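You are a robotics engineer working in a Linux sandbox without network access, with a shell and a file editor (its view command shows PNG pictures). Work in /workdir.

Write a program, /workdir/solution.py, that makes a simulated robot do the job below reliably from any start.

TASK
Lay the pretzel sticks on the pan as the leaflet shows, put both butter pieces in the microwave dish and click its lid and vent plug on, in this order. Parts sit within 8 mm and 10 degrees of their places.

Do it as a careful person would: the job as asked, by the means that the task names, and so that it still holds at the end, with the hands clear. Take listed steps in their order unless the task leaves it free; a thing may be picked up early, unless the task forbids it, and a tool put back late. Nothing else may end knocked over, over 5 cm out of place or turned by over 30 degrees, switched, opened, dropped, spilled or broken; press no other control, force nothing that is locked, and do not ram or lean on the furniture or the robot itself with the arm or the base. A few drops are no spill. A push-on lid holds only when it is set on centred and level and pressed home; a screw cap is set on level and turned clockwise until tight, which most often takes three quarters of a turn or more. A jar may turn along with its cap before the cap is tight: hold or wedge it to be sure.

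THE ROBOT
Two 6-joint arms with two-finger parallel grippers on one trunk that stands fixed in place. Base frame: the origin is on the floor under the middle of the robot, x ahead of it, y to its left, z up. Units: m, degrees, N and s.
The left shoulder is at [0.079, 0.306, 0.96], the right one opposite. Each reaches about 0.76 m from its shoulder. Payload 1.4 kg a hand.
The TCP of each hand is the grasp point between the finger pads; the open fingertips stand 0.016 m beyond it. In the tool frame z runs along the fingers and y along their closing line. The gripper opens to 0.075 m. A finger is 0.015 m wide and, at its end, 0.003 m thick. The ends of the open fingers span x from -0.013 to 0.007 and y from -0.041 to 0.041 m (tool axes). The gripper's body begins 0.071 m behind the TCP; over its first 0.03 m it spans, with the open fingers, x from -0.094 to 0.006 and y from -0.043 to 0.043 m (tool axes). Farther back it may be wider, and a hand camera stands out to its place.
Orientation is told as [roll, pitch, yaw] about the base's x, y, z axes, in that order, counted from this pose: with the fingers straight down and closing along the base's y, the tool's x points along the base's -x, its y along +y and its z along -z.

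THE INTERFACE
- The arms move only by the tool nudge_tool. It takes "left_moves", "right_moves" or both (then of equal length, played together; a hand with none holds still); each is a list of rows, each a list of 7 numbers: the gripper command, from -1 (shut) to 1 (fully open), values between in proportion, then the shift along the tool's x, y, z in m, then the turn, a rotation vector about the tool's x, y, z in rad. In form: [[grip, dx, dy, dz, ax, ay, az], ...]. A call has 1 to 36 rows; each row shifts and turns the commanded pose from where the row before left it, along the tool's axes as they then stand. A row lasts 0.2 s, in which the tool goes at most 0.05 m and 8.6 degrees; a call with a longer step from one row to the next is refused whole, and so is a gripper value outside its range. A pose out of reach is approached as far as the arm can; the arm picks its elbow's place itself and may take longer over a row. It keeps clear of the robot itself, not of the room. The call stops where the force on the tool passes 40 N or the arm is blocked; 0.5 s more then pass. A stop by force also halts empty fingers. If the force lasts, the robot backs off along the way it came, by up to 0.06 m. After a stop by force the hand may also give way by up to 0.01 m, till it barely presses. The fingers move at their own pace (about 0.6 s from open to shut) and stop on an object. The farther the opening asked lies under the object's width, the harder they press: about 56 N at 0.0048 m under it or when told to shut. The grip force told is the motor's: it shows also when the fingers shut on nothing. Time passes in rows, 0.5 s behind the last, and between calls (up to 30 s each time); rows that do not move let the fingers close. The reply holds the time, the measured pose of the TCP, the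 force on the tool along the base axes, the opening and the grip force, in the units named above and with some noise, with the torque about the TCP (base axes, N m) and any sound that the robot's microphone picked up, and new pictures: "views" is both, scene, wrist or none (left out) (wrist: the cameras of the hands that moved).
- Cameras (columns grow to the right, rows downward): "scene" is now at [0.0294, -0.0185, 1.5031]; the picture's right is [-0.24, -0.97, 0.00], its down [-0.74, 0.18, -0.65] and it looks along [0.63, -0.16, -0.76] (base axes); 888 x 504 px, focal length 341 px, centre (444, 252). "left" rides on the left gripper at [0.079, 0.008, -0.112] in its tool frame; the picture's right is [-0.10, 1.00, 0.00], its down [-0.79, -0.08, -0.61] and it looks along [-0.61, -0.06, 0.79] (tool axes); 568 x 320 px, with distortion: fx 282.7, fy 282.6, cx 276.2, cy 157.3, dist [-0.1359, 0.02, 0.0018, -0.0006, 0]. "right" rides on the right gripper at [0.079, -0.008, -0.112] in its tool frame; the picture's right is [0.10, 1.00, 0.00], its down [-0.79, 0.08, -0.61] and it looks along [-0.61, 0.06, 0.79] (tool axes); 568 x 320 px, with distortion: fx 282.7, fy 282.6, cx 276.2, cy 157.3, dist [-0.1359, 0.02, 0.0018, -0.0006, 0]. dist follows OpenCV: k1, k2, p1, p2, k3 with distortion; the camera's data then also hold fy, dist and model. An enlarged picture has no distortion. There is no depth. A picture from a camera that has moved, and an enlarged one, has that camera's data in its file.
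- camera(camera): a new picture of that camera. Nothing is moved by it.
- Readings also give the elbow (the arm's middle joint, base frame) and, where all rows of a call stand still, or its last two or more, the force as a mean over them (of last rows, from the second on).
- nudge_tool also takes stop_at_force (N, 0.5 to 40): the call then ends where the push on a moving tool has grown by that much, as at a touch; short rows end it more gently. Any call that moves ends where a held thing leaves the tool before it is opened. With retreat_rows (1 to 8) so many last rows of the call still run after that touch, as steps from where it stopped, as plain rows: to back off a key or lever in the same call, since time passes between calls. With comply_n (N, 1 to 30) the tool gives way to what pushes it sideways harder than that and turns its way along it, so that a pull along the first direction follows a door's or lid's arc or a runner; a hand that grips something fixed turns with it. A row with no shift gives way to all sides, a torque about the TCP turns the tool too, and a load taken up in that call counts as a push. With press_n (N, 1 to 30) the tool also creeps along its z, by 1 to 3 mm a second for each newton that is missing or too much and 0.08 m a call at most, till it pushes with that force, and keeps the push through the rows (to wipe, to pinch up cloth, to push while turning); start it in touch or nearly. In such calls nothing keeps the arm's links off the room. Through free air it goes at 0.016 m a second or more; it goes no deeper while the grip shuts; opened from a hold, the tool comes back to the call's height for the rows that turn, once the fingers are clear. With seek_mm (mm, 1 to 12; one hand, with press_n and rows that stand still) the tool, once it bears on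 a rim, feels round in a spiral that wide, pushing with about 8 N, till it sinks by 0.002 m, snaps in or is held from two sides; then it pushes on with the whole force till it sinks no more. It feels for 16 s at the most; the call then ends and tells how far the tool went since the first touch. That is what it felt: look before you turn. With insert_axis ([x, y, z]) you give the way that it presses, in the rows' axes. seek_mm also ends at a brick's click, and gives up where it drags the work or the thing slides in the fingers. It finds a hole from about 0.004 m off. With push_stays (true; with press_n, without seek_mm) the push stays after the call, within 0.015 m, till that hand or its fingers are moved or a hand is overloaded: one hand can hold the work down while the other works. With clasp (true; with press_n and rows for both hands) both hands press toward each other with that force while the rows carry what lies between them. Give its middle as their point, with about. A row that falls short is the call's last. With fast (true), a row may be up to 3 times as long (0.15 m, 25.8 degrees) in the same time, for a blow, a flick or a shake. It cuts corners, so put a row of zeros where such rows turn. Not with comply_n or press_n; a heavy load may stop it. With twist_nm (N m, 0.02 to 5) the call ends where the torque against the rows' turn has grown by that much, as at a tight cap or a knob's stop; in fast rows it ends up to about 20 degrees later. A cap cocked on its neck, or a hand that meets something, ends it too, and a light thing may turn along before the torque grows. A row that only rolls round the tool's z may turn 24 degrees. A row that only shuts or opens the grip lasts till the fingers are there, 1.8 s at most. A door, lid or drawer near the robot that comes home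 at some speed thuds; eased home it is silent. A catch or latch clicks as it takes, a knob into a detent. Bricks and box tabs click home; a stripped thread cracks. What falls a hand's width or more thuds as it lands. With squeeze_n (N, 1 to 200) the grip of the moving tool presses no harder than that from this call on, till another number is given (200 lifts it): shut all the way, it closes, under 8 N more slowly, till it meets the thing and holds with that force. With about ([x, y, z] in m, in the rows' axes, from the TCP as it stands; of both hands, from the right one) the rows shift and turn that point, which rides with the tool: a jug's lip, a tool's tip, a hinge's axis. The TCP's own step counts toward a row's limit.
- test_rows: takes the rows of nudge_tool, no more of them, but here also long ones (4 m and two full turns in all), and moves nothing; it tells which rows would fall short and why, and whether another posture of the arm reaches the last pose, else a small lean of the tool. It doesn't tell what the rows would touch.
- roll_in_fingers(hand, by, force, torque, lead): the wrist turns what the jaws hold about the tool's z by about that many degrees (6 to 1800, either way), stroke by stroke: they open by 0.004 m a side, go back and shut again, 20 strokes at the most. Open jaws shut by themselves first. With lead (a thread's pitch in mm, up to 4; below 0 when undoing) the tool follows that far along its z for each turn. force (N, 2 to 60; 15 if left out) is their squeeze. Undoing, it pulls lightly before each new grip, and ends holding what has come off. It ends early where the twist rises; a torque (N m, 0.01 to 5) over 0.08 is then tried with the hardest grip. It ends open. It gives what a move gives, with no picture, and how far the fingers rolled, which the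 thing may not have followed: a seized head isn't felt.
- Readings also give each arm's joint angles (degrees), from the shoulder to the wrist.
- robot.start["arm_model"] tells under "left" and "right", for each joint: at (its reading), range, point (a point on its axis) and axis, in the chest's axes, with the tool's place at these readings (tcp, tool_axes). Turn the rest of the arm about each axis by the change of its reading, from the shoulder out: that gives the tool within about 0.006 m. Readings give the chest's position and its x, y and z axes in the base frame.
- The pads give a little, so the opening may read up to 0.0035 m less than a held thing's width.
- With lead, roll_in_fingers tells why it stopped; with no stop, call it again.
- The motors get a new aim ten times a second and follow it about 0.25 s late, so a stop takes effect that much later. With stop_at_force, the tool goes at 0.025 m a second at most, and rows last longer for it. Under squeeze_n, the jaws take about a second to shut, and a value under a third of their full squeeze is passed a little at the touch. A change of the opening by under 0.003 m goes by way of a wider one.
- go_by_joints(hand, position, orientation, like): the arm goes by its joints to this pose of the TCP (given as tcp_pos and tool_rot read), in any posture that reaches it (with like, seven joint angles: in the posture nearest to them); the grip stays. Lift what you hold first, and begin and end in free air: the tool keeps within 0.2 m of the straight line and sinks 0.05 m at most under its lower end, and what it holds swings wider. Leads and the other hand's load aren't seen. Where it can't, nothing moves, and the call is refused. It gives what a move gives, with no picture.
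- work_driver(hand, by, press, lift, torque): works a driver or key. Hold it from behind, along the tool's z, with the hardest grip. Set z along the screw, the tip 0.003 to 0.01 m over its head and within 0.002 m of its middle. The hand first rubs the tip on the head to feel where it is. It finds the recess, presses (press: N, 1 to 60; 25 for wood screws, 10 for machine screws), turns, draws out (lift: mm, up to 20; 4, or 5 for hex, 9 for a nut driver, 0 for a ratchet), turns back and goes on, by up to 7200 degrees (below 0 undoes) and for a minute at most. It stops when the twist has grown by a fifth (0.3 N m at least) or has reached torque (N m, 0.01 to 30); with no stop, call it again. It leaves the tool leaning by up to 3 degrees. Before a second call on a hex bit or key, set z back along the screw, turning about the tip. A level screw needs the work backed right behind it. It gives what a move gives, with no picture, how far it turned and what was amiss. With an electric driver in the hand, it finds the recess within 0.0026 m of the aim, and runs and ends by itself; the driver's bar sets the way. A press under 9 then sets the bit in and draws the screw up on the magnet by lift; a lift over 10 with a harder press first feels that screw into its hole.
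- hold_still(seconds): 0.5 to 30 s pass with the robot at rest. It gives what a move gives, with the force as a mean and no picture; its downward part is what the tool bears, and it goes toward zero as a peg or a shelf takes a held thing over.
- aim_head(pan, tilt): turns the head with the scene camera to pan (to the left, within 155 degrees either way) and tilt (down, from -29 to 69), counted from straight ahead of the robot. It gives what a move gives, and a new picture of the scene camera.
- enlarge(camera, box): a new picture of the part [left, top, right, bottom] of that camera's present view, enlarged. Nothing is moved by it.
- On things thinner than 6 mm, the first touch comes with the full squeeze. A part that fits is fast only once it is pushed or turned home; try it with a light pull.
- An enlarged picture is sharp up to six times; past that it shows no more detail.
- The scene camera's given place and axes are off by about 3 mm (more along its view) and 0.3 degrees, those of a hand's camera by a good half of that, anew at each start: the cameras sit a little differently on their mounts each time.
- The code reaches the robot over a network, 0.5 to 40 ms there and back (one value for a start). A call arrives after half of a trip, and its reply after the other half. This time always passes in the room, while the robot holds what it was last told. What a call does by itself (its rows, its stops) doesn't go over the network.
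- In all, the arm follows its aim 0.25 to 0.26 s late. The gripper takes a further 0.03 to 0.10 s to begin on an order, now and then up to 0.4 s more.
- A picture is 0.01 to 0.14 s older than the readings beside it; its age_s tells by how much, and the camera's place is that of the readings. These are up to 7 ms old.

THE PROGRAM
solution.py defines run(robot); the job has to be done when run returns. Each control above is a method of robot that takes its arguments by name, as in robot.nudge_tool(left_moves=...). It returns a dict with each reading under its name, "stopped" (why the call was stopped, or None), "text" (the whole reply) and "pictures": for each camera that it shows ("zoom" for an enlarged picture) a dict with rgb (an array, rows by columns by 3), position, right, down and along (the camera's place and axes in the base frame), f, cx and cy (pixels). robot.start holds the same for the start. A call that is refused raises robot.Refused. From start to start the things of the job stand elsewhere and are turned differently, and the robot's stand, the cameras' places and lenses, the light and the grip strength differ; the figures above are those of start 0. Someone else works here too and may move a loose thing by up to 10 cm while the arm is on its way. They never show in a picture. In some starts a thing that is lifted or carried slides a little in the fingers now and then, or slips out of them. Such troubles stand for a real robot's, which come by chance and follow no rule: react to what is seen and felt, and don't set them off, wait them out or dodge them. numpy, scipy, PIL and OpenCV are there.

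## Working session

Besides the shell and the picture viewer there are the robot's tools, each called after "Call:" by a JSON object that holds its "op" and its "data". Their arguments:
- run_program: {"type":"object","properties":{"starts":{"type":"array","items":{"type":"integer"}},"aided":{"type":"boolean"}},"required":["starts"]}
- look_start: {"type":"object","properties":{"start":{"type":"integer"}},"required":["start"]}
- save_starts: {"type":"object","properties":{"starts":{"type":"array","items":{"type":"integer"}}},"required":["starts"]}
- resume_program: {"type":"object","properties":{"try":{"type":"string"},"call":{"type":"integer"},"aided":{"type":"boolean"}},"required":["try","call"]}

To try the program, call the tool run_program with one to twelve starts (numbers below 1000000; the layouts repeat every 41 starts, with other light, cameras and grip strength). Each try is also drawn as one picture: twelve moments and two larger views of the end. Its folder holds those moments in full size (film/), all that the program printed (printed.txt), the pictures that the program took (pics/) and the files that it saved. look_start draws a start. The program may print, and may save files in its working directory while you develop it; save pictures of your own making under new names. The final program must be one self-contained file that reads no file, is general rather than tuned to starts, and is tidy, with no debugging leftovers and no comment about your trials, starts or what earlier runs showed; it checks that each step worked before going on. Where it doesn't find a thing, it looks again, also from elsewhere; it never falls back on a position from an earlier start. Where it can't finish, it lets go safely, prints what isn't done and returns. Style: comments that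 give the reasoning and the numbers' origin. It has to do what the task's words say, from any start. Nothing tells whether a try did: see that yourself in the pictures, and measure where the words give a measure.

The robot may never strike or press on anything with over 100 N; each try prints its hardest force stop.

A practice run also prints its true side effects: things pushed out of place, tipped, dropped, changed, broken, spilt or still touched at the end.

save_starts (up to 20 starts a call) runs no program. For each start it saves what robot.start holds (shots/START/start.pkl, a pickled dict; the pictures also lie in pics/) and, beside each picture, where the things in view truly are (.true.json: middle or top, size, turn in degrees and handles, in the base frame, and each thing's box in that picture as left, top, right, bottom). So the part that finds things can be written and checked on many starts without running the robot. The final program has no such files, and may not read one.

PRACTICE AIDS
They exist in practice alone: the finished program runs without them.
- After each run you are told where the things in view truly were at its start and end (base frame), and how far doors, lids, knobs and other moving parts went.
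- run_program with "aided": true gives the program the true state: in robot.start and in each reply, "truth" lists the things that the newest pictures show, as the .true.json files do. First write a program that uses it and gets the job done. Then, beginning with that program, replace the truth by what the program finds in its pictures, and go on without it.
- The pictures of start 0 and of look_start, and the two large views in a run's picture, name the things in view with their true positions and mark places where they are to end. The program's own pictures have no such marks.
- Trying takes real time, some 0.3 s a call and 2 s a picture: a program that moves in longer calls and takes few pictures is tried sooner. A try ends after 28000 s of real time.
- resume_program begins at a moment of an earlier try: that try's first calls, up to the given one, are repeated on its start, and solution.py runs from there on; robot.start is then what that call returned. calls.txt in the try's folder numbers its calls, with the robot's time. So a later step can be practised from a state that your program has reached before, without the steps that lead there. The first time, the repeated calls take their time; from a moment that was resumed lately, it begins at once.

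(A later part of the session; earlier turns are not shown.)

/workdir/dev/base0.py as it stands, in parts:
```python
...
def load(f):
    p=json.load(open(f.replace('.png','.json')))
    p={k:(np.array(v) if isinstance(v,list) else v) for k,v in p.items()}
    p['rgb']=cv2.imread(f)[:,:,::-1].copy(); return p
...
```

Call:
{"op": "run_program", "data": {"starts": [1,3,4,6,7], "aided": true}}

```text
start 1: the program ran to its end; ended at 238 s after 131 calls; force stops 0; side effects: none; picture: runs/012_start1/film.png
truly, at the start (base frame, m): fluted pan middle [0.533, -0.019, 0.734], turned -91.0 degrees; salted pretzel stick middle [0.573, 0.499, 0.751], turned -6.0 degrees; rye pretzel stick middle [0.526, 0.291, 0.751], turned -5.0 degrees; salted pretzel stick middle [0.538, 0.432, 0.751], turned -5.0 degrees; rye pretzel stick middle [0.386, 0.424, 0.737], turned -97.0 degrees; salted pretzel stick middle [0.376, 0.231, 0.737], turned 100.0 degrees; rye pretzel stick middle [0.523, 0.197, 0.751], turned -4.0 degrees; salted pretzel stick middle [0.531, 0.338, 0.751], turned -4.0 degrees; microwave dish middle [0.487, -0.316, 0.748], turned -90.0 degrees; whole butter stick middle [0.399, -0.354, 0.747], turned -89.0 degrees; half butter stick middle [0.397, -0.232, 0.747], turned -89.0 degrees; microwave dish lid middle [0.624, -0.325, 0.737], turned -84.0 degrees; vent plug middle [0.333, -0.409, 0.736], turned -144.0 degrees; plug rest middle [0.377, -0.11, 0.731], turned -90.0 degrees; butter board middle [0.399, -0.309, 0.728], turned -89.0 degrees; dough board middle [0.528, 0.338, 0.732], turned -94.0 degrees
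truly, at the end (base frame, m): fluted pan middle [0.533, -0.019, 0.734], turned -91.0 degrees; salted pretzel stick middle [0.54, 0.104, 0.741], turned -2.0 degrees; rye pretzel stick middle [0.526, 0.291, 0.751], turned -5.0 degrees; salted pretzel stick middle [0.531, -0.06, 0.741], turned -1.0 degrees; rye pretzel stick middle [0.386, 0.424, 0.737], turned -97.0 degrees; salted pretzel stick middle [0.531, -0.14, 0.741], turned -1.0 degrees; rye pretzel stick middle [0.523, 0.197, 0.751], turned -4.0 degrees; salted pretzel stick middle [0.533, 0.022, 0.741], turned -2.0 degrees; microwave dish middle [0.487, -0.316, 0.748], turned -90.0 degrees; whole butter stick middle [0.399, -0.354, 0.747], turned -89.0 degrees; half butter stick middle [0.397, -0.232, 0.747], turned -89.0 degrees; microwave dish lid middle [0.624, -0.325, 0.737], turned -84.0 degrees; vent plug middle [0.333, -0.409, 0.736], turned -144.0 degrees; caddy handle middle [0.392, -0.555, 0.751], turned 0.0 degrees; caddy slat middle [0.447, -0.55, 0.753], turned -90.0 degrees; caddy slat middle [0.492, -0.55, 0.753], turned -90.0 degrees
Done.

start 3: the program ran to its end; ended at 134 s after 80 calls; force stops 0; side effects: none; picture: runs/012_start3/film.png
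truly, at the start (base frame, m): fluted pan middle [0.414, -0.098, 0.734], turned -85.0 degrees; salted pretzel stick middle [0.41, 0.389, 0.751], turned 0.0 degrees; rye pretzel stick middle [0.411, 0.201, 0.751], turned -1.0 degrees; salted pretzel stick middle [0.414, 0.342, 0.751], turned -1.0 degrees; rye pretzel stick middle [0.405, 0.295, 0.751], turned 1.0 degrees; salted pretzel stick middle [0.288, 0.11, 0.746], turned 169.0 degrees; rye pretzel stick middle [0.268, 0.25, 0.737], turned -108.0 degrees; salted pretzel stick middle [0.413, 0.248, 0.751], turned 0.0 degrees; microwave dish middle [0.382, -0.398, 0.748], turned -84.0 degrees; whole butter stick middle [0.286, -0.452, 0.747], turned -90.0 degrees; half butter stick middle [0.286, -0.298, 0.747], turned 152.0 degrees; microwave dish lid middle [0.496, -0.405, 0.737], turned -95.0 degrees; vent plug middle [0.28, -0.065, 0.736], turned -91.0 degrees; plug rest middle [0.277, -0.21, 0.731], turned -90.0 degrees; butter board middle [0.285, -0.407, 0.728], turned -90.0 degrees; dough board middle [0.41, 0.248, 0.732], turned -90.0 degrees
truly, at the end (base frame, m): fluted pan middle [0.414, -0.098, 0.734], turned -85.0 degrees; salted pretzel stick middle [0.41, 0.389, 0.751], turned 0.0 degrees; rye pretzel stick middle [0.411, 0.201, 0.751], turned -1.0 degrees; salted pretzel stick middle [0.414, 0.342, 0.751], turned -1.0 degrees; rye pretzel stick middle [0.405, 0.295, 0.751], turned 1.0 degrees; salted pretzel stick middle [0.288, 0.11, 0.746], turned 169.0 degrees; rye pretzel stick middle [0.268, 0.25, 0.737], turned -108.0 degrees; salted pretzel stick middle [0.413, 0.248, 0.751], turned 0.0 degrees; microwave dish middle [0.382, -0.398, 0.748], turned -84.0 degrees; whole butter stick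 middle [0.379, -0.362, 0.745], turned -84.0 degrees; half butter stick middle [0.286, -0.298, 0.747], turned 152.0 degrees; microwave dish lid middle [0.496, -0.405, 0.737], turned -95.0 degrees; vent plug middle [0.28, -0.065, 0.736], turned -91.0 degrees; plug rest middle [0.277, -0.21, 0.731], turned -90.0 degrees; butter board middle [0.285, -0.407, 0.728], turned -90.0 degrees; caddy handle middle [0.292, -0.655, 0.751], turned 0.0 degrees
Setback: the right arm fell short
Setback: the right arm fell short
Setback: the right arm fell short

start 4: the program ran to its end; ended at 136 s after 77 calls; force stops 0; side effects: none; picture: runs/012_start4/film.png
truly, at the start (base frame, m): fluted pan middle [0.439, -0.042, 0.734], turned -90.0 degrees; salted pretzel stick middle [0.437, 0.443, 0.751], turned -5.0 degrees; rye pretzel stick middle [0.425, 0.301, 0.751], turned -152.0 degrees; salted pretzel stick middle [0.437, 0.396, 0.751], turned -6.0 degrees; rye pretzel stick middle [0.275, 0.303, 0.737], turned 87.0 degrees; salted pretzel stick middle [0.413, 0.21, 0.751], turned -4.0 degrees; rye pretzel stick middle [0.418, 0.162, 0.751], turned -5.0 degrees; salted pretzel stick middle [0.248, 0.125, 0.737], turned -82.0 degrees; microwave dish middle [0.38, -0.347, 0.748], turned -93.0 degrees; whole butter stick middle [0.27, -0.403, 0.747], turned -93.0 degrees; half butter stick middle [0.245, -0.285, 0.747], turned 43.0 degrees; microwave dish lid middle [0.48, -0.369, 0.737], turned -89.0 degrees; vent plug middle [0.267, -0.064, 0.736], turned 2.0 degrees; dough board middle [0.425, 0.303, 0.732], turned -95.0 degrees; plug rest middle [0.277, -0.16, 0.731], turned -90.0 degrees; butter board middle [0.273, -0.358, 0.728], turned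 -93.0 degrees
truly, at the end (base frame, m): fluted pan middle [0.439, -0.042, 0.734], turned -90.0 degrees; salted pretzel stick middle [0.437, 0.443, 0.751], turned -5.0 degrees; rye pretzel stick middle [0.425, 0.301, 0.751], turned -152.0 degrees; salted pretzel stick middle [0.437, 0.396, 0.751], turned -6.0 degrees; rye pretzel stick middle [0.275, 0.303, 0.737], turned 87.0 degrees; salted pretzel stick middle [0.413, 0.21, 0.751], turned -4.0 degrees; rye pretzel stick middle [0.418, 0.162, 0.751], turned -5.0 degrees; salted pretzel stick middle [0.248, 0.125, 0.737], turned -82.0 degrees; microwave dish middle [0.38, -0.347, 0.748], turned -93.0 degrees; whole butter stick middle [0.382, -0.311, 0.745], turned -93.0 degrees; half butter stick middle [0.245, -0.285, 0.747], turned 43.0 degrees; microwave dish lid middle [0.48, -0.369, 0.737], turned -89.0 degrees; vent plug middle [0.267, -0.064, 0.736], turned 2.0 degrees; butter board middle [0.273, -0.358, 0.728], turned -93.0 degrees; plug rest middle [0.277, -0.16, 0.731], turned -90.0 degrees; caddy handle middle [0.292, -0.605, 0.751], turned 0.0 degrees
Setback: the right arm fell short
Setback: the right arm fell short
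Setback: the right arm fell short

start 6: the program ran to its end; ended at 275 s after 173 calls; force stops 0; side effects: none; picture: runs/012_start6/film.png
truly, at the start (base frame, m): fluted pan middle [0.587, -0.007, 0.734], turned -88.0 degrees; salted pretzel stick middle [0.502, 0.479, 0.751], turned 0.0 degrees; rye pretzel stick middle [0.581, 0.292, 0.751], turned 0.0 degrees; salted pretzel stick middle [0.426, 0.362, 0.737], turned 100.0 degrees; rye pretzel stick middle [0.574, 0.386, 0.751], turned 2.0 degrees; salted pretzel stick middle [0.576, 0.245, 0.751], turned 2.0 degrees; rye pretzel stick middle [0.585, 0.198, 0.751], turned 0.0 degrees; salted pretzel stick middle [0.582, 0.339, 0.751], turned 0.0 degrees; microwave dish middle [0.547, -0.32, 0.748], turned -89.0 degrees; whole butter stick middle [0.442, -0.346, 0.747], turned -123.0 degrees; half butter stick middle [0.413, 0.021, 0.741], turned -69.0 degrees; microwave dish lid middle [0.645, -0.305, 0.737], turned -90.0 degrees; vent plug middle [0.408, -0.051, 0.736], turned -37.0 degrees; plug rest middle [0.427, -0.11, 0.731], turned -90.0 degrees; butter board middle [0.437, -0.304, 0.728], turned -95.0 degrees; dough board middle [0.579, 0.339, 0.732], turned -90.0 degrees
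truly, at the end (base frame, m): fluted pan middle [0.587, -0.007, 0.734], turned -88.0 degrees; salted pretzel stick middle [0.502, 0.479, 0.751], turned 0.0 degrees; rye pretzel stick middle [0.581, 0.292, 0.751], turned 0.0 degrees; salted pretzel stick middle [0.426, 0.362, 0.737], turned 100.0 degrees; rye pretzel stick middle [0.574, 0.386, 0.751], turned 2.0 degrees; salted pretzel stick middle [0.576, 0.245, 0.751], turned 2.0 degrees; rye pretzel stick middle [0.585, 0.198, 0.751], turned 0.0 degrees; salted pretzel stick middle [0.582, 0.339, 0.751], turned 0.0 degrees; microwave dish middle [0.546, -0.319, 0.748], turned -89.0 degrees; whole butter stick middle [0.546, -0.285, 0.745], turned 91.0 degrees; half butter stick middle [0.548, -0.384, 0.745], turned 92.0 degrees; microwave dish lid middle [0.547, -0.319, 0.777], turned -89.0 degrees; vent plug middle [0.547, -0.319, 0.793], turned -112.0 degrees; caddy handle middle [0.442, -0.555, 0.751], turned 0.0 degrees; caddy slat middle [0.497, -0.55, 0.753], turned -90.0 degrees; butter board middle [0.437, -0.304, 0.728], turned -95.0 degrees
Done.

start 7: the program ran to its end; ended at 4 s after 55 calls; force stops 0; side effects: none; picture: runs/012_start7/film.png
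truly, at the start (base frame, m): fluted pan middle [0.577, -0.017, 0.734], turned -92.0 degrees; salted pretzel stick middle [0.56, 0.489, 0.751], turned 0.0 degrees; rye pretzel stick middle [0.561, 0.301, 0.751], turned -1.0 degrees; salted pretzel stick middle [0.564, 0.442, 0.751], turned -1.0 degrees; rye pretzel stick middle [0.555, 0.395, 0.751], turned 1.0 degrees; salted pretzel stick middle [0.598, 0.346, 0.751], turned 3.0 degrees; rye pretzel stick middle [0.425, 0.345, 0.737], turned -103.0 degrees; salted pretzel stick middle [0.423, 0.147, 0.737], turned 74.0 degrees; microwave dish middle [0.55, -0.298, 0.748], turned -91.0 degrees; whole butter stick middle [0.43, -0.268, 0.747], turned -106.0 degrees; half butter stick middle [0.403, -0.054, 0.741], turned 176.0 degrees; microwave dish lid middle [0.647, -0.297, 0.737], turned -89.0 degrees; vent plug middle [0.439, 0.012, 0.736], turned 103.0 degrees; plug rest middle [0.427, -0.11, 0.731], turned -90.0 degrees; butter board middle [0.423, -0.295, 0.728], turned -93.0 degrees; dough board middle [0.56, 0.348, 0.732], turned -90.0 degrees
truly, at the end (base frame, m): fluted pan middle [0.577, -0.017, 0.734], turned -92.0 degrees; salted pretzel stick middle [0.56, 0.489, 0.751], turned 0.0 degrees; rye pretzel stick middle [0.561, 0.301, 0.751], turned -1.0 degrees; salted pretzel stick middle [0.564, 0.442, 0.751], turned -1.0 degrees; rye pretzel stick middle [0.555, 0.395, 0.751], turned 1.0 degrees; salted pretzel stick middle [0.598, 0.346, 0.751], turned 3.0 degrees; rye pretzel stick middle [0.425, 0.345, 0.737], turned -103.0 degrees; salted pretzel stick middle [0.423, 0.147, 0.737], turned 74.0 degrees; microwave dish middle [0.55, -0.298, 0.748], turned -91.0 degrees; whole butter stick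 middle [0.43, -0.268, 0.747], turned -106.0 degrees; half butter stick middle [0.403, -0.054, 0.741], turned 176.0 degrees; microwave dish lid middle [0.647, -0.297, 0.737], turned -89.0 degrees; vent plug middle [0.439, 0.012, 0.736], turned 103.0 degrees; plug rest middle [0.427, -0.11, 0.731], turned -90.0 degrees; butter board middle [0.423, -0.295, 0.728], turned -93.0 degrees; dough board middle [0.56, 0.348, 0.732], turned -90.0 degrees
```

```bash
cd /workdir && sed -n '/TAKE [0-9]* lid/,$p' runs/012_start6/log.txt | grep -v "berth\|^TRUTH" | sed 's/(0\.[0-9]* -*0\.[0-9]* /(/' | cut -c1-170
```

```text
TAKE 106 lid (0.735 y90 t1) right cost 0.6 grasp (-0.000 -0.006 0.019 p30 y90 r0) to dish (0.000 0.000 0.049 y0 t0) t=275
   r 107 n15 (0.799 p29 y-0 r-0) miss [ 0.9 -2.5  2.  -0.  -0.5 -0.2] F [ 0.3 -0.2  1.1] gap 74.6 
   look 108 d [-0.5 -0.2 -0.3  0.1  0.1 -0.2] | Pan 67/0.82/0.7, Dish 80/0.98/1.2, WB 37/0.89/1.1, HB 21/0.87/0.9, Lid 151/0.55/1.7 
   r 109 n4 (0.780 p29 y-0 r-0) miss [-0.6 -1.  -1.8 -0.3  0.  -0.1] F [ 5.  -0.5  0.4] gap 54.7 
   look 110 d [-0.6  0.  -0.7  0.1  0.1 -0.1] | Pan 34/0.71/0.6, Lid 152/0.55/1.4, Dish 50/0.97/1.8 
   r 111 n1 (0.777 p29 y-0 r-0) miss [ 0.7 -0.2 -0.1  0.  -0.2  0. ] F [-4.8 -0.2  0.7] gap 54.6 
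   r 112 n4 (0.754 p29 y-0 r-0) miss [-2.  -0.5 -0.  -0.   0.4  0. ] F [2.6 0.1 0.7] gap 54.6 
   r 113 n1 (0.754 p29 y-0 r-0) miss [ 0.9 -0.5 -0.4 -0.  -0.2  0. ] F [-1.1  0.2  1.9] gap 49.6 
   grip 114 (0,) {'squeeze_n': 40} gap 30.9
   r 115 n3 (0.780 p29 y-0 r-0) miss [-0.7  0.1 -2.5 -0.  -0.1  0. ] F [ 0.1  0.6 -1.6] gap 30.9 
   look 116 d [ 0.   0.  -0.2  0.  -0.  -0. ] | Pan 34/0.77/0.6, Lid 146/0.71/1.0, Dish 49/0.96/1.2 | held [22.1  0.1  4.9 30.3 15.6 84.9]
   r 117 n7 (0.838 p30 y1 r-0) miss [ 0.3  2.4 -0.2 -0.3  0.4 -0. ] F [ 5.1  0.  -0.8] gap 30.9 
   look 118 d [-0.9  0.5 -0.8  0.2  0.2 -0.1] | Pan 135/0.58/1.1, Lid 146/0.70/0.2, Dish 59/0.97/1.0, WB 85/0.67/0.7, HB 56/0.69/0.8 | held [-0.   0.   0.1  0.  -0.1  0. 
   r 119 n4 (0.809 p29 y1 r-0) miss [-1.3 -0.2 -2.1 -0.3  0.4  0.1] F [0.1 0.3 0.4] gap 30.9 
   look 120 d [-0.2 -0.  -0.3  0.1  0.  -0.1] | ~Pan 116/0.60/9.5, Lid 146/0.70/0.1, Dish 58/0.94/0.2, WB 68/0.41/3.0, HB 49/0.34/0.8 | held [-0.   0.   0.1  0.1 -0.2  0.
   r 121 n1 (0.807 p29 y1 r-0) miss [-0.5  0.3 -0.8  0.   0.1 -0.1] F [-0.7  0.   0.5] gap 30.9 
   r 122 n4 (0.794 p29 y1 r-0) miss [-0.2  0.1  1.8 -0.1 -0.1  0. ] F [-0.3  0.5  2.4] gap 30.9 
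   look 123 d [ 0.2  0.3  0.3  0.1 -0.1  0. ] | ~Pan 118/0.64/9.4, Lid 146/0.71/0.1, xWB 37/0.00/0.1, xHB 32/0.07/1.7 | held [-0.   0.   0.1  0.1 -0.2  0. ]
   r 124 n2 (0.794 p29 y1 r-0) miss [ 0.   0.4  0.3 -0.   0.2 -0. ] F [-1.7 -0.5  5.7] gap 30.9 {'push': 4}
   r 125 n2 (0.794 p29 y1 r-0) miss [-0.5  0.1 -0.2  0.1  0.2  0.1] F [2.6 0.1 9. ] gap 30.9 {'push': 8}
   r 126 n2 (0.794 p29 y1 r-0) miss [-1.6  0.1 -1.8  0.   0.3 -0.1] F [ 3.7 -0.5 10.8] gap 30.9 {'push': 14}
   r 127 n2 (0.794 p29 y1 r-0) miss [-3.8  0.1 -3.4  0.1  0.8  0. ] F [ 2.7 -0.1 14. ] gap 30.9 {'push': 20}
   r 128 n2 (0.794 p29 y1 r-0) miss [-6.9  0.7 -7.2  0.1  1.4  0.1] F [ 1.   0.5 21.5] gap 30.9 {'push': 28}
   look 129 d [ 0.8 -0.   1.2 -0.  -0.2  0. ] | xPan 120/0.16/3.3, Lid 146/0.70/0.1, ~Dish 160/0.36/3.9, xWB 31/0.00/0.0 | held [-0.   0.   0.1  0.1 -0.1  0. ]
   r 130 n1 (0.788 p28 y1 r0) miss [ 6.  -0.2  7.7 -0.  -1.7  0. ] F [-2.1  0.   0.2] gap 30.9 
   grip 131 (0.037,) {} gap 36.9
   r 132 n5 (0.835 p30 y1 r-0) miss [-0.5 -0.1 -1.  -0.   0.5  0. ] F [-0.9  0.  -2.1] gap 36.9 
   look 133 d [-0.6 -0.  -0.7 -0.   0.1  0. ] | Pan 133/0.80/1.3, Lid 146/0.83/2.5 
   r 134 n13 (0.980 p10 y-25 r0) miss [-1.6 -0.5 -1.   0.4  0.4  0.2] F [ 0.1  1.9 -2.1] gap 36.9 
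SURVEY 136 15 dough board (0.725 y90 t0) s0.32; butter board (0.439 -0.307 0.725 y84 t0) s0.40
TAKE 136 vent plug (0.741 y1 t0) right cost 0.4 grasp (-0.004 0.000 0.012 p15 y0 r0) to lid (0.000 0.000 0.021 y0 t0) t=328
   r 137 n16 (0.799 p15 y76 r0) miss [-0.5 -0.1 -0.2  0.1  0.3 -0.3] F [-2.3 -1.8  0.7] gap 75.0 
   look 138 d [ 0.  -0.1  0.1 -0.1 -0.   0.1] | Pan 123/0.80/0.7, Plug 66/0.42/1.0 
   r 139 n4 (0.780 p15 y76 r0) miss [ 0.6  2.3 -1.1  0.2 -0.2  0.2] F [ 2.9  0.7 -0.1] gap 39.9 
   look 140 d [ 0.4 -0.1  0.1 -0.1 -0.1  0. ] | Pan 119/0.78/0.7, Plug 54/0.58/0.2 
   r 141 n1 (0.777 p15 y76 r0) miss [ 0.6  2.  -0.   0.3 -0.4 -0. ] F [-0.7  0.1  1.6] gap 39.9 
   r 142 n1 (0.777 p15 y76 r0) miss [ 0.8  1.8 -0.   0.2 -0.4 -0.1] F [-1.5 -1.1  0.5] gap 39.9 
   r 143 n1 (0.777 p15 y76 r0) miss [-1.2  0.6  0.4 -0.   0.1  0.3] F [-0.5  0.9 -1. ] gap 39.9 
   r 144 n4 (0.754 p15 y76 r0) miss [ 0.2  1.3  2.   0.2 -0.2  0. ] F [-1.3 -0.5  1.7] gap 39.9 
   grip 145 (0,) {'squeeze_n': 30} gap 20.7
   r 146 n3 (0.781 p15 y76 r-0) miss [-0.2  0.2 -1.6  0.1 -0.1  0.1] F [ 2.4  3.2 -2.9] gap 20.7 
   look 147 d [-0.4  0.1 -0.2 -0.   0.   0. ] | Pan 129/0.79/0.7, Plug 24/0.49/0.8 | held [ -4.1  -0.1  -4.9 -34.5 -11.5 -83.4]
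   r 149 n19 (0.857 p14 y1 r-0) miss [-0.6  0.4  0.6  0.3 -0.   0.3] F [-2.8  0.8 -0.1] gap 20.7 
   look 150 d [ 0.4  0.8 -0.1  0.1 -0.   0.1] | Pan 169/0.78/1.6, Lid 131/0.87/0.7, Plug 21/0.81/0.6 | held [ 0.1  0.   0.  -0.  -0.5  0. ]
   r 152 n4 (0.828 p13 y1 r-0) miss [ 0.2 -0.7  0.4 -0.1  0.   0.3] F [0.6 0.5 0.7] gap 20.7 
   look 153 d [ 0.4  0.1  0.3  0.  -0.1  0. ] | Pan 144/0.81/1.0, Lid 136/0.84/0.3, Plug 23/0.80/0.3 | held [ 0.2  0.   0.  -0.1 -0.9  0. ]
   r 155 n1 (0.825 p13 y1 r-0) miss [-1.3 -1.  -0.2 -0.2  0.1 -0.2] F [-7.8  0.2 -0.2] gap 20.7 
   r 156 n1 (0.825 p13 y1 r-0) miss [-0.8 -0.3 -0.2  0.   0.1  0. ] F [-1.4  0.3  0.7] gap 20.7 
   !! 157 None ['heard: snap']
   r 157 n4 (0.812 p13 y1 r-0) miss [-0.3 -0.4  2.   0.   0.1  0. ] F [0.4 0.1 2.1] gap 20.7 
   look 158 d [ 0.   0.3  0.   0.1 -0.   0. ] | Pan 137/0.82/0.7, Lid 118/0.84/0.2, ~Dish 26/0.80/2.8 | held [ 0.2  0.1  0.  -0.1 -0.9  0. ]
   r 160 n2 (0.812 p13 y1 r-0) miss [-0.4 -0.2  0.7  0.1  0.  -0.1] F [2.3 0.6 7.2] gap 20.7 {'push': 4}
   r 161 n2 (0.812 p13 y1 r-0) miss [-0.6 -0.2 -0.4  0.1  0.3 -0.1] F [-4.5 -1.5  8.9] gap 20.7 {'push': 8}
   r 162 n2 (0.812 p13 y1 r-0) miss [-1.  -0.1 -1.   0.1  0.3 -0.1] F [-3.2  0.6 11.2] gap 20.7 {'push': 14}
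   r 163 n2 (0.812 p13 y1 r-0) miss [-1.  -0.1 -2.   0.1  0.3 -0. ] F [-0.9 -0.5 17. ] gap 20.7 {'push': 20}
   !! 164 None ['heard: snap']
   r 164 n2 (0.812 p13 y1 r-0) miss [-2.  -0.2 -5.4  0.1  0.4 -0. ] F [-2.1  0.2 21.9] gap 20.7 {'push': 28}
   look 165 d [ 0.2 -0.1  0.2 -0.  -0.  -0. ] | xPan 129/0.80/9.9, ~Lid 118/0.48/7.3, ~Dish 28/0.80/4.2 | held [ 0.2  0.1  0.  -0.1 -0.9  0. ]
   r 167 n1 (0.807 p13 y1 r-0) miss [ 1.1  0.   5.1 -0.  -0.7 -0.1] F [ 0.4 -0.1  3. ] gap 20.7 
   grip 168 (0.027,) {} gap 26.9
   r 169 n5 (0.850 p13 y1 r-0) miss [-1.3  0.1 -0.3  0.   0.1 -0.1] F [ 0.5  0.9 -1.6] gap 26.9 
   look 170 d [0.  0.3 0.2 0.  0.  0. ] | Pan 162/0.79/0.9, ~Lid 134/0.84/7.3, Dish 49/0.92/0.3, Plug 52/0.86/4.2 
   r 171 n13 (0.980 p10 y-25 r0) miss [-0.8 -0.3  0.6 -0.3 -0.1 -0. ] F [ 0.9  0.6 -1.7] gap 26.9 
SURVEY 173 15 
END calls 173 t=387 cpu 63
```

```bash
cd /workdir && grep PROBE runs/012_start7/log.txt | cut -c7- | sed "s/rm would meet the robot's//" | awk 'NR<=36' | paste - - | cut -c1-170; python3 - <<'E'
import pickle
for s in (3,4):
  R,V=pickle.load(open(f'runs/012_start{s}/rec.pkl','rb'))
  for n,name,k,rep in R:
    if 'out of reach' in rep['text']: print(s,n,[l[55:200] for l in rep['text'].split('\n') if 'reach' in l],rep['right_joint angles']); break
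E
grep -A1 -m1 "^SETBACK" runs/012_start{3,4}/log.txt | cut -c1-170; grep -h "SOUND\|TAKE" runs/012_start1/log.txt | tail -2; grep -A22 SOUND runs/012_start1/log.txt | grep look | cut -c1-200
```

```text
0.3 0.74 0 0 x 0.25 minx 0.154 post 0.044 ok  body	0.3 0.74 0 90 x 0.22 minx 0.158 post 0.048 ok  body
0.3 0.74 15 0 x 0.29 minx 0.167 post 0.057 ok  body	0.3 0.74 15 90 x 0.22 minx 0.158 post 0.048 ok  body
0.3 0.74 40 0 x 0.31 minx 0.159 post 0.049 ok  body	0.3 0.74 40 90 x 0.22 minx 0.158 post 0.048 NO its end (1 is at the shoulder)
0.3 0.8 0 0 x 0.21 minx 0.114 post 0.004 ok  body	0.3 0.8 0 90 x 0.22 minx 0.158 post 0.048 ok  body
0.3 0.8 15 0 x 0.23 minx 0.107 post -0.003 ok  body	0.3 0.8 15 90 x 0.22 minx 0.158 post 0.048 ok  body
0.3 0.8 40 0 x 0.31 minx 0.159 post 0.049 ok  body	0.3 0.8 40 90 x 0.22 minx 0.158 post 0.048 NO its end (1 is at the shoulder)
0.3 0.92 0 0 x 0.18 minx 0.084 post 0.018 ok  body	0.3 0.92 0 90 x 0.18 minx 0.118 post 0.008 ok  body
0.3 0.92 15 0 x 0.23 minx 0.107 post 0.001 ok  body	0.3 0.92 15 90 x 0.18 minx 0.118 post 0.008 ok  body
0.3 0.92 40 0 x 0.28 minx 0.129 post 0.019 ok  body	0.3 0.92 40 90 x 0.22 minx 0.158 post 0.048 NO its end (1 is at the shoulder)
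0.15 0.74 0 0 x 0.25 minx 0.154 post 0.093 ok  body	0.15 0.74 0 90 x 0.22 minx 0.158 post 0.103 ok  body
0.15 0.74 15 0 x 0.29 minx 0.167 post 0.101 ok  body	0.15 0.74 15 90 x 0.22 minx 0.158 post 0.081 ok  body
0.15 0.74 40 0 x 0.31 minx 0.159 post 0.096 ok  body	0.15 0.74 40 90 x 0.22 minx 0.158 post 0.057 ok  body
0.15 0.8 0 0 x 0.16 minx 0.064 post 0.058 ok  body	0.15 0.8 0 90 x 0.22 minx 0.158 post 0.103 ok  body
0.15 0.8 15 0 x 0.18 minx 0.057 post 0.054 ok  body	0.15 0.8 15 90 x 0.22 minx 0.158 post 0.081 ok  body
0.15 0.8 40 0 x 0.31 minx 0.159 post 0.096 ok  body	0.15 0.8 40 90 x 0.22 minx 0.158 post 0.057 ok  body
0.15 0.92 0 0 x 0.07 minx -0.026 post 0.039 ok 	0.15 0.92 0 90 x 0.07 minx 0.008 post 0.024 ok 
0.15 0.92 15 0 x 0.07 minx -0.053 post 0.039 ok 	0.15 0.92 15 90 x 0.09 minx 0.028 post -0.006 ok  body
0.15 0.92 40 0 x 0.07 minx -0.081 post 0.039 NO 	0.15 0.92 40 90 x 0.12 minx 0.058 post 0.001 ok  body
3 61 ["an: row 3 (row 3: the arm would meet the robot's body; short by 0.007 m and 0.0 degrees)"] [3.3, 8.8, 0.0, 149.7, 8.7, 100.4, 28.9]
4 60 ["an: row 1 (row 1: the arm would meet the robot's body; short by 0.004 m and 1.0 degrees)"] [12.9, -15.6, 0.0, 166.8, 6.3, 88.9, -33.6]
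runs/012_start3/log.txt:SETBACK the right arm fell short
runs/012_start3/log.txt-   r 61 n4 (0.283 -0.289 0.761 p16 y-28 r-1) miss [ 0.2  1.1 12.1  0.1 -0.   0.1] F [-0.4 -0.3  1.8] gap 50.6 
--
runs/012_start4/log.txt:SETBACK the right arm fell short
runs/012_start4/log.txt-   r 60 n1 (0.238 -0.284 0.783 p17 y45 r-8) miss [-0.9 -0.4  3.2  0.2  0.2  0.3] F [ 0.2 -0.4  2. ] gap 50.5 
TAKE 107 salted stick (0.590 0.510 0.737 y173 t0) left cost 18.8 grasp (-0.021 0.000 0.009 p30 y0 r0) to pan (0.123 0.000 0.015 y90 t0) t=287
SOUND salted stick (0.590 0.510 0.737 y173 t0) -> (0.573 0.500 0.755 y173 t2)
   look 109 d [ 0.4 -0.2  0.4 -0.1  0.1  0.2] | DB 43/0.56/2.6, ~RS 55/0.28/3.1, RS 25/0.45/5.5, SS 76/0.55/1.2 
   look 111 d [-0.6  0.1 -0.6 -0.   0.1  0. ] | DB 28/0.80/1.4, SS 72/0.65/1.8, RS 33/0.42/3.3 
   look 118 d [ 0.1 -0.9 -0.3 -0.1  0.  -0. ] | DB 29/0.78/3.9, SS 39/0.37/1.8, RS 36/0.38/4.3 | held [-14.9   0.1   6.3  -0.1   9.1  -0.3]
   look 120 d [-0.  -0.7 -0.8 -0.1  0.1 -0.1] | Pan 128/0.88/1.2, DB 41/0.80/2.4, SS 31/0.61/6.1, SS 73/0.57/2.7, SS 60/0.78/3.2, SS 37/0.51/2.0, RS 39/0.32/2.6, RS 58/0.34/1.2 | held [ 0.5 -0.1  0.2 
   look 122 d [ 0.1 -0.1 -0.3 -0.   0.   0. ] | Pan 109/0.88/0.2, DB 39/0.74/0.7, SS 24/0.45/1.4, SS 76/0.51/7.2, SS 54/0.83/1.8, SS 37/0.60/1.5, RS 31/0.26/0.8, RS 71/0.36/1.7 | held [ 0.8 -0.1  0.3 
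```

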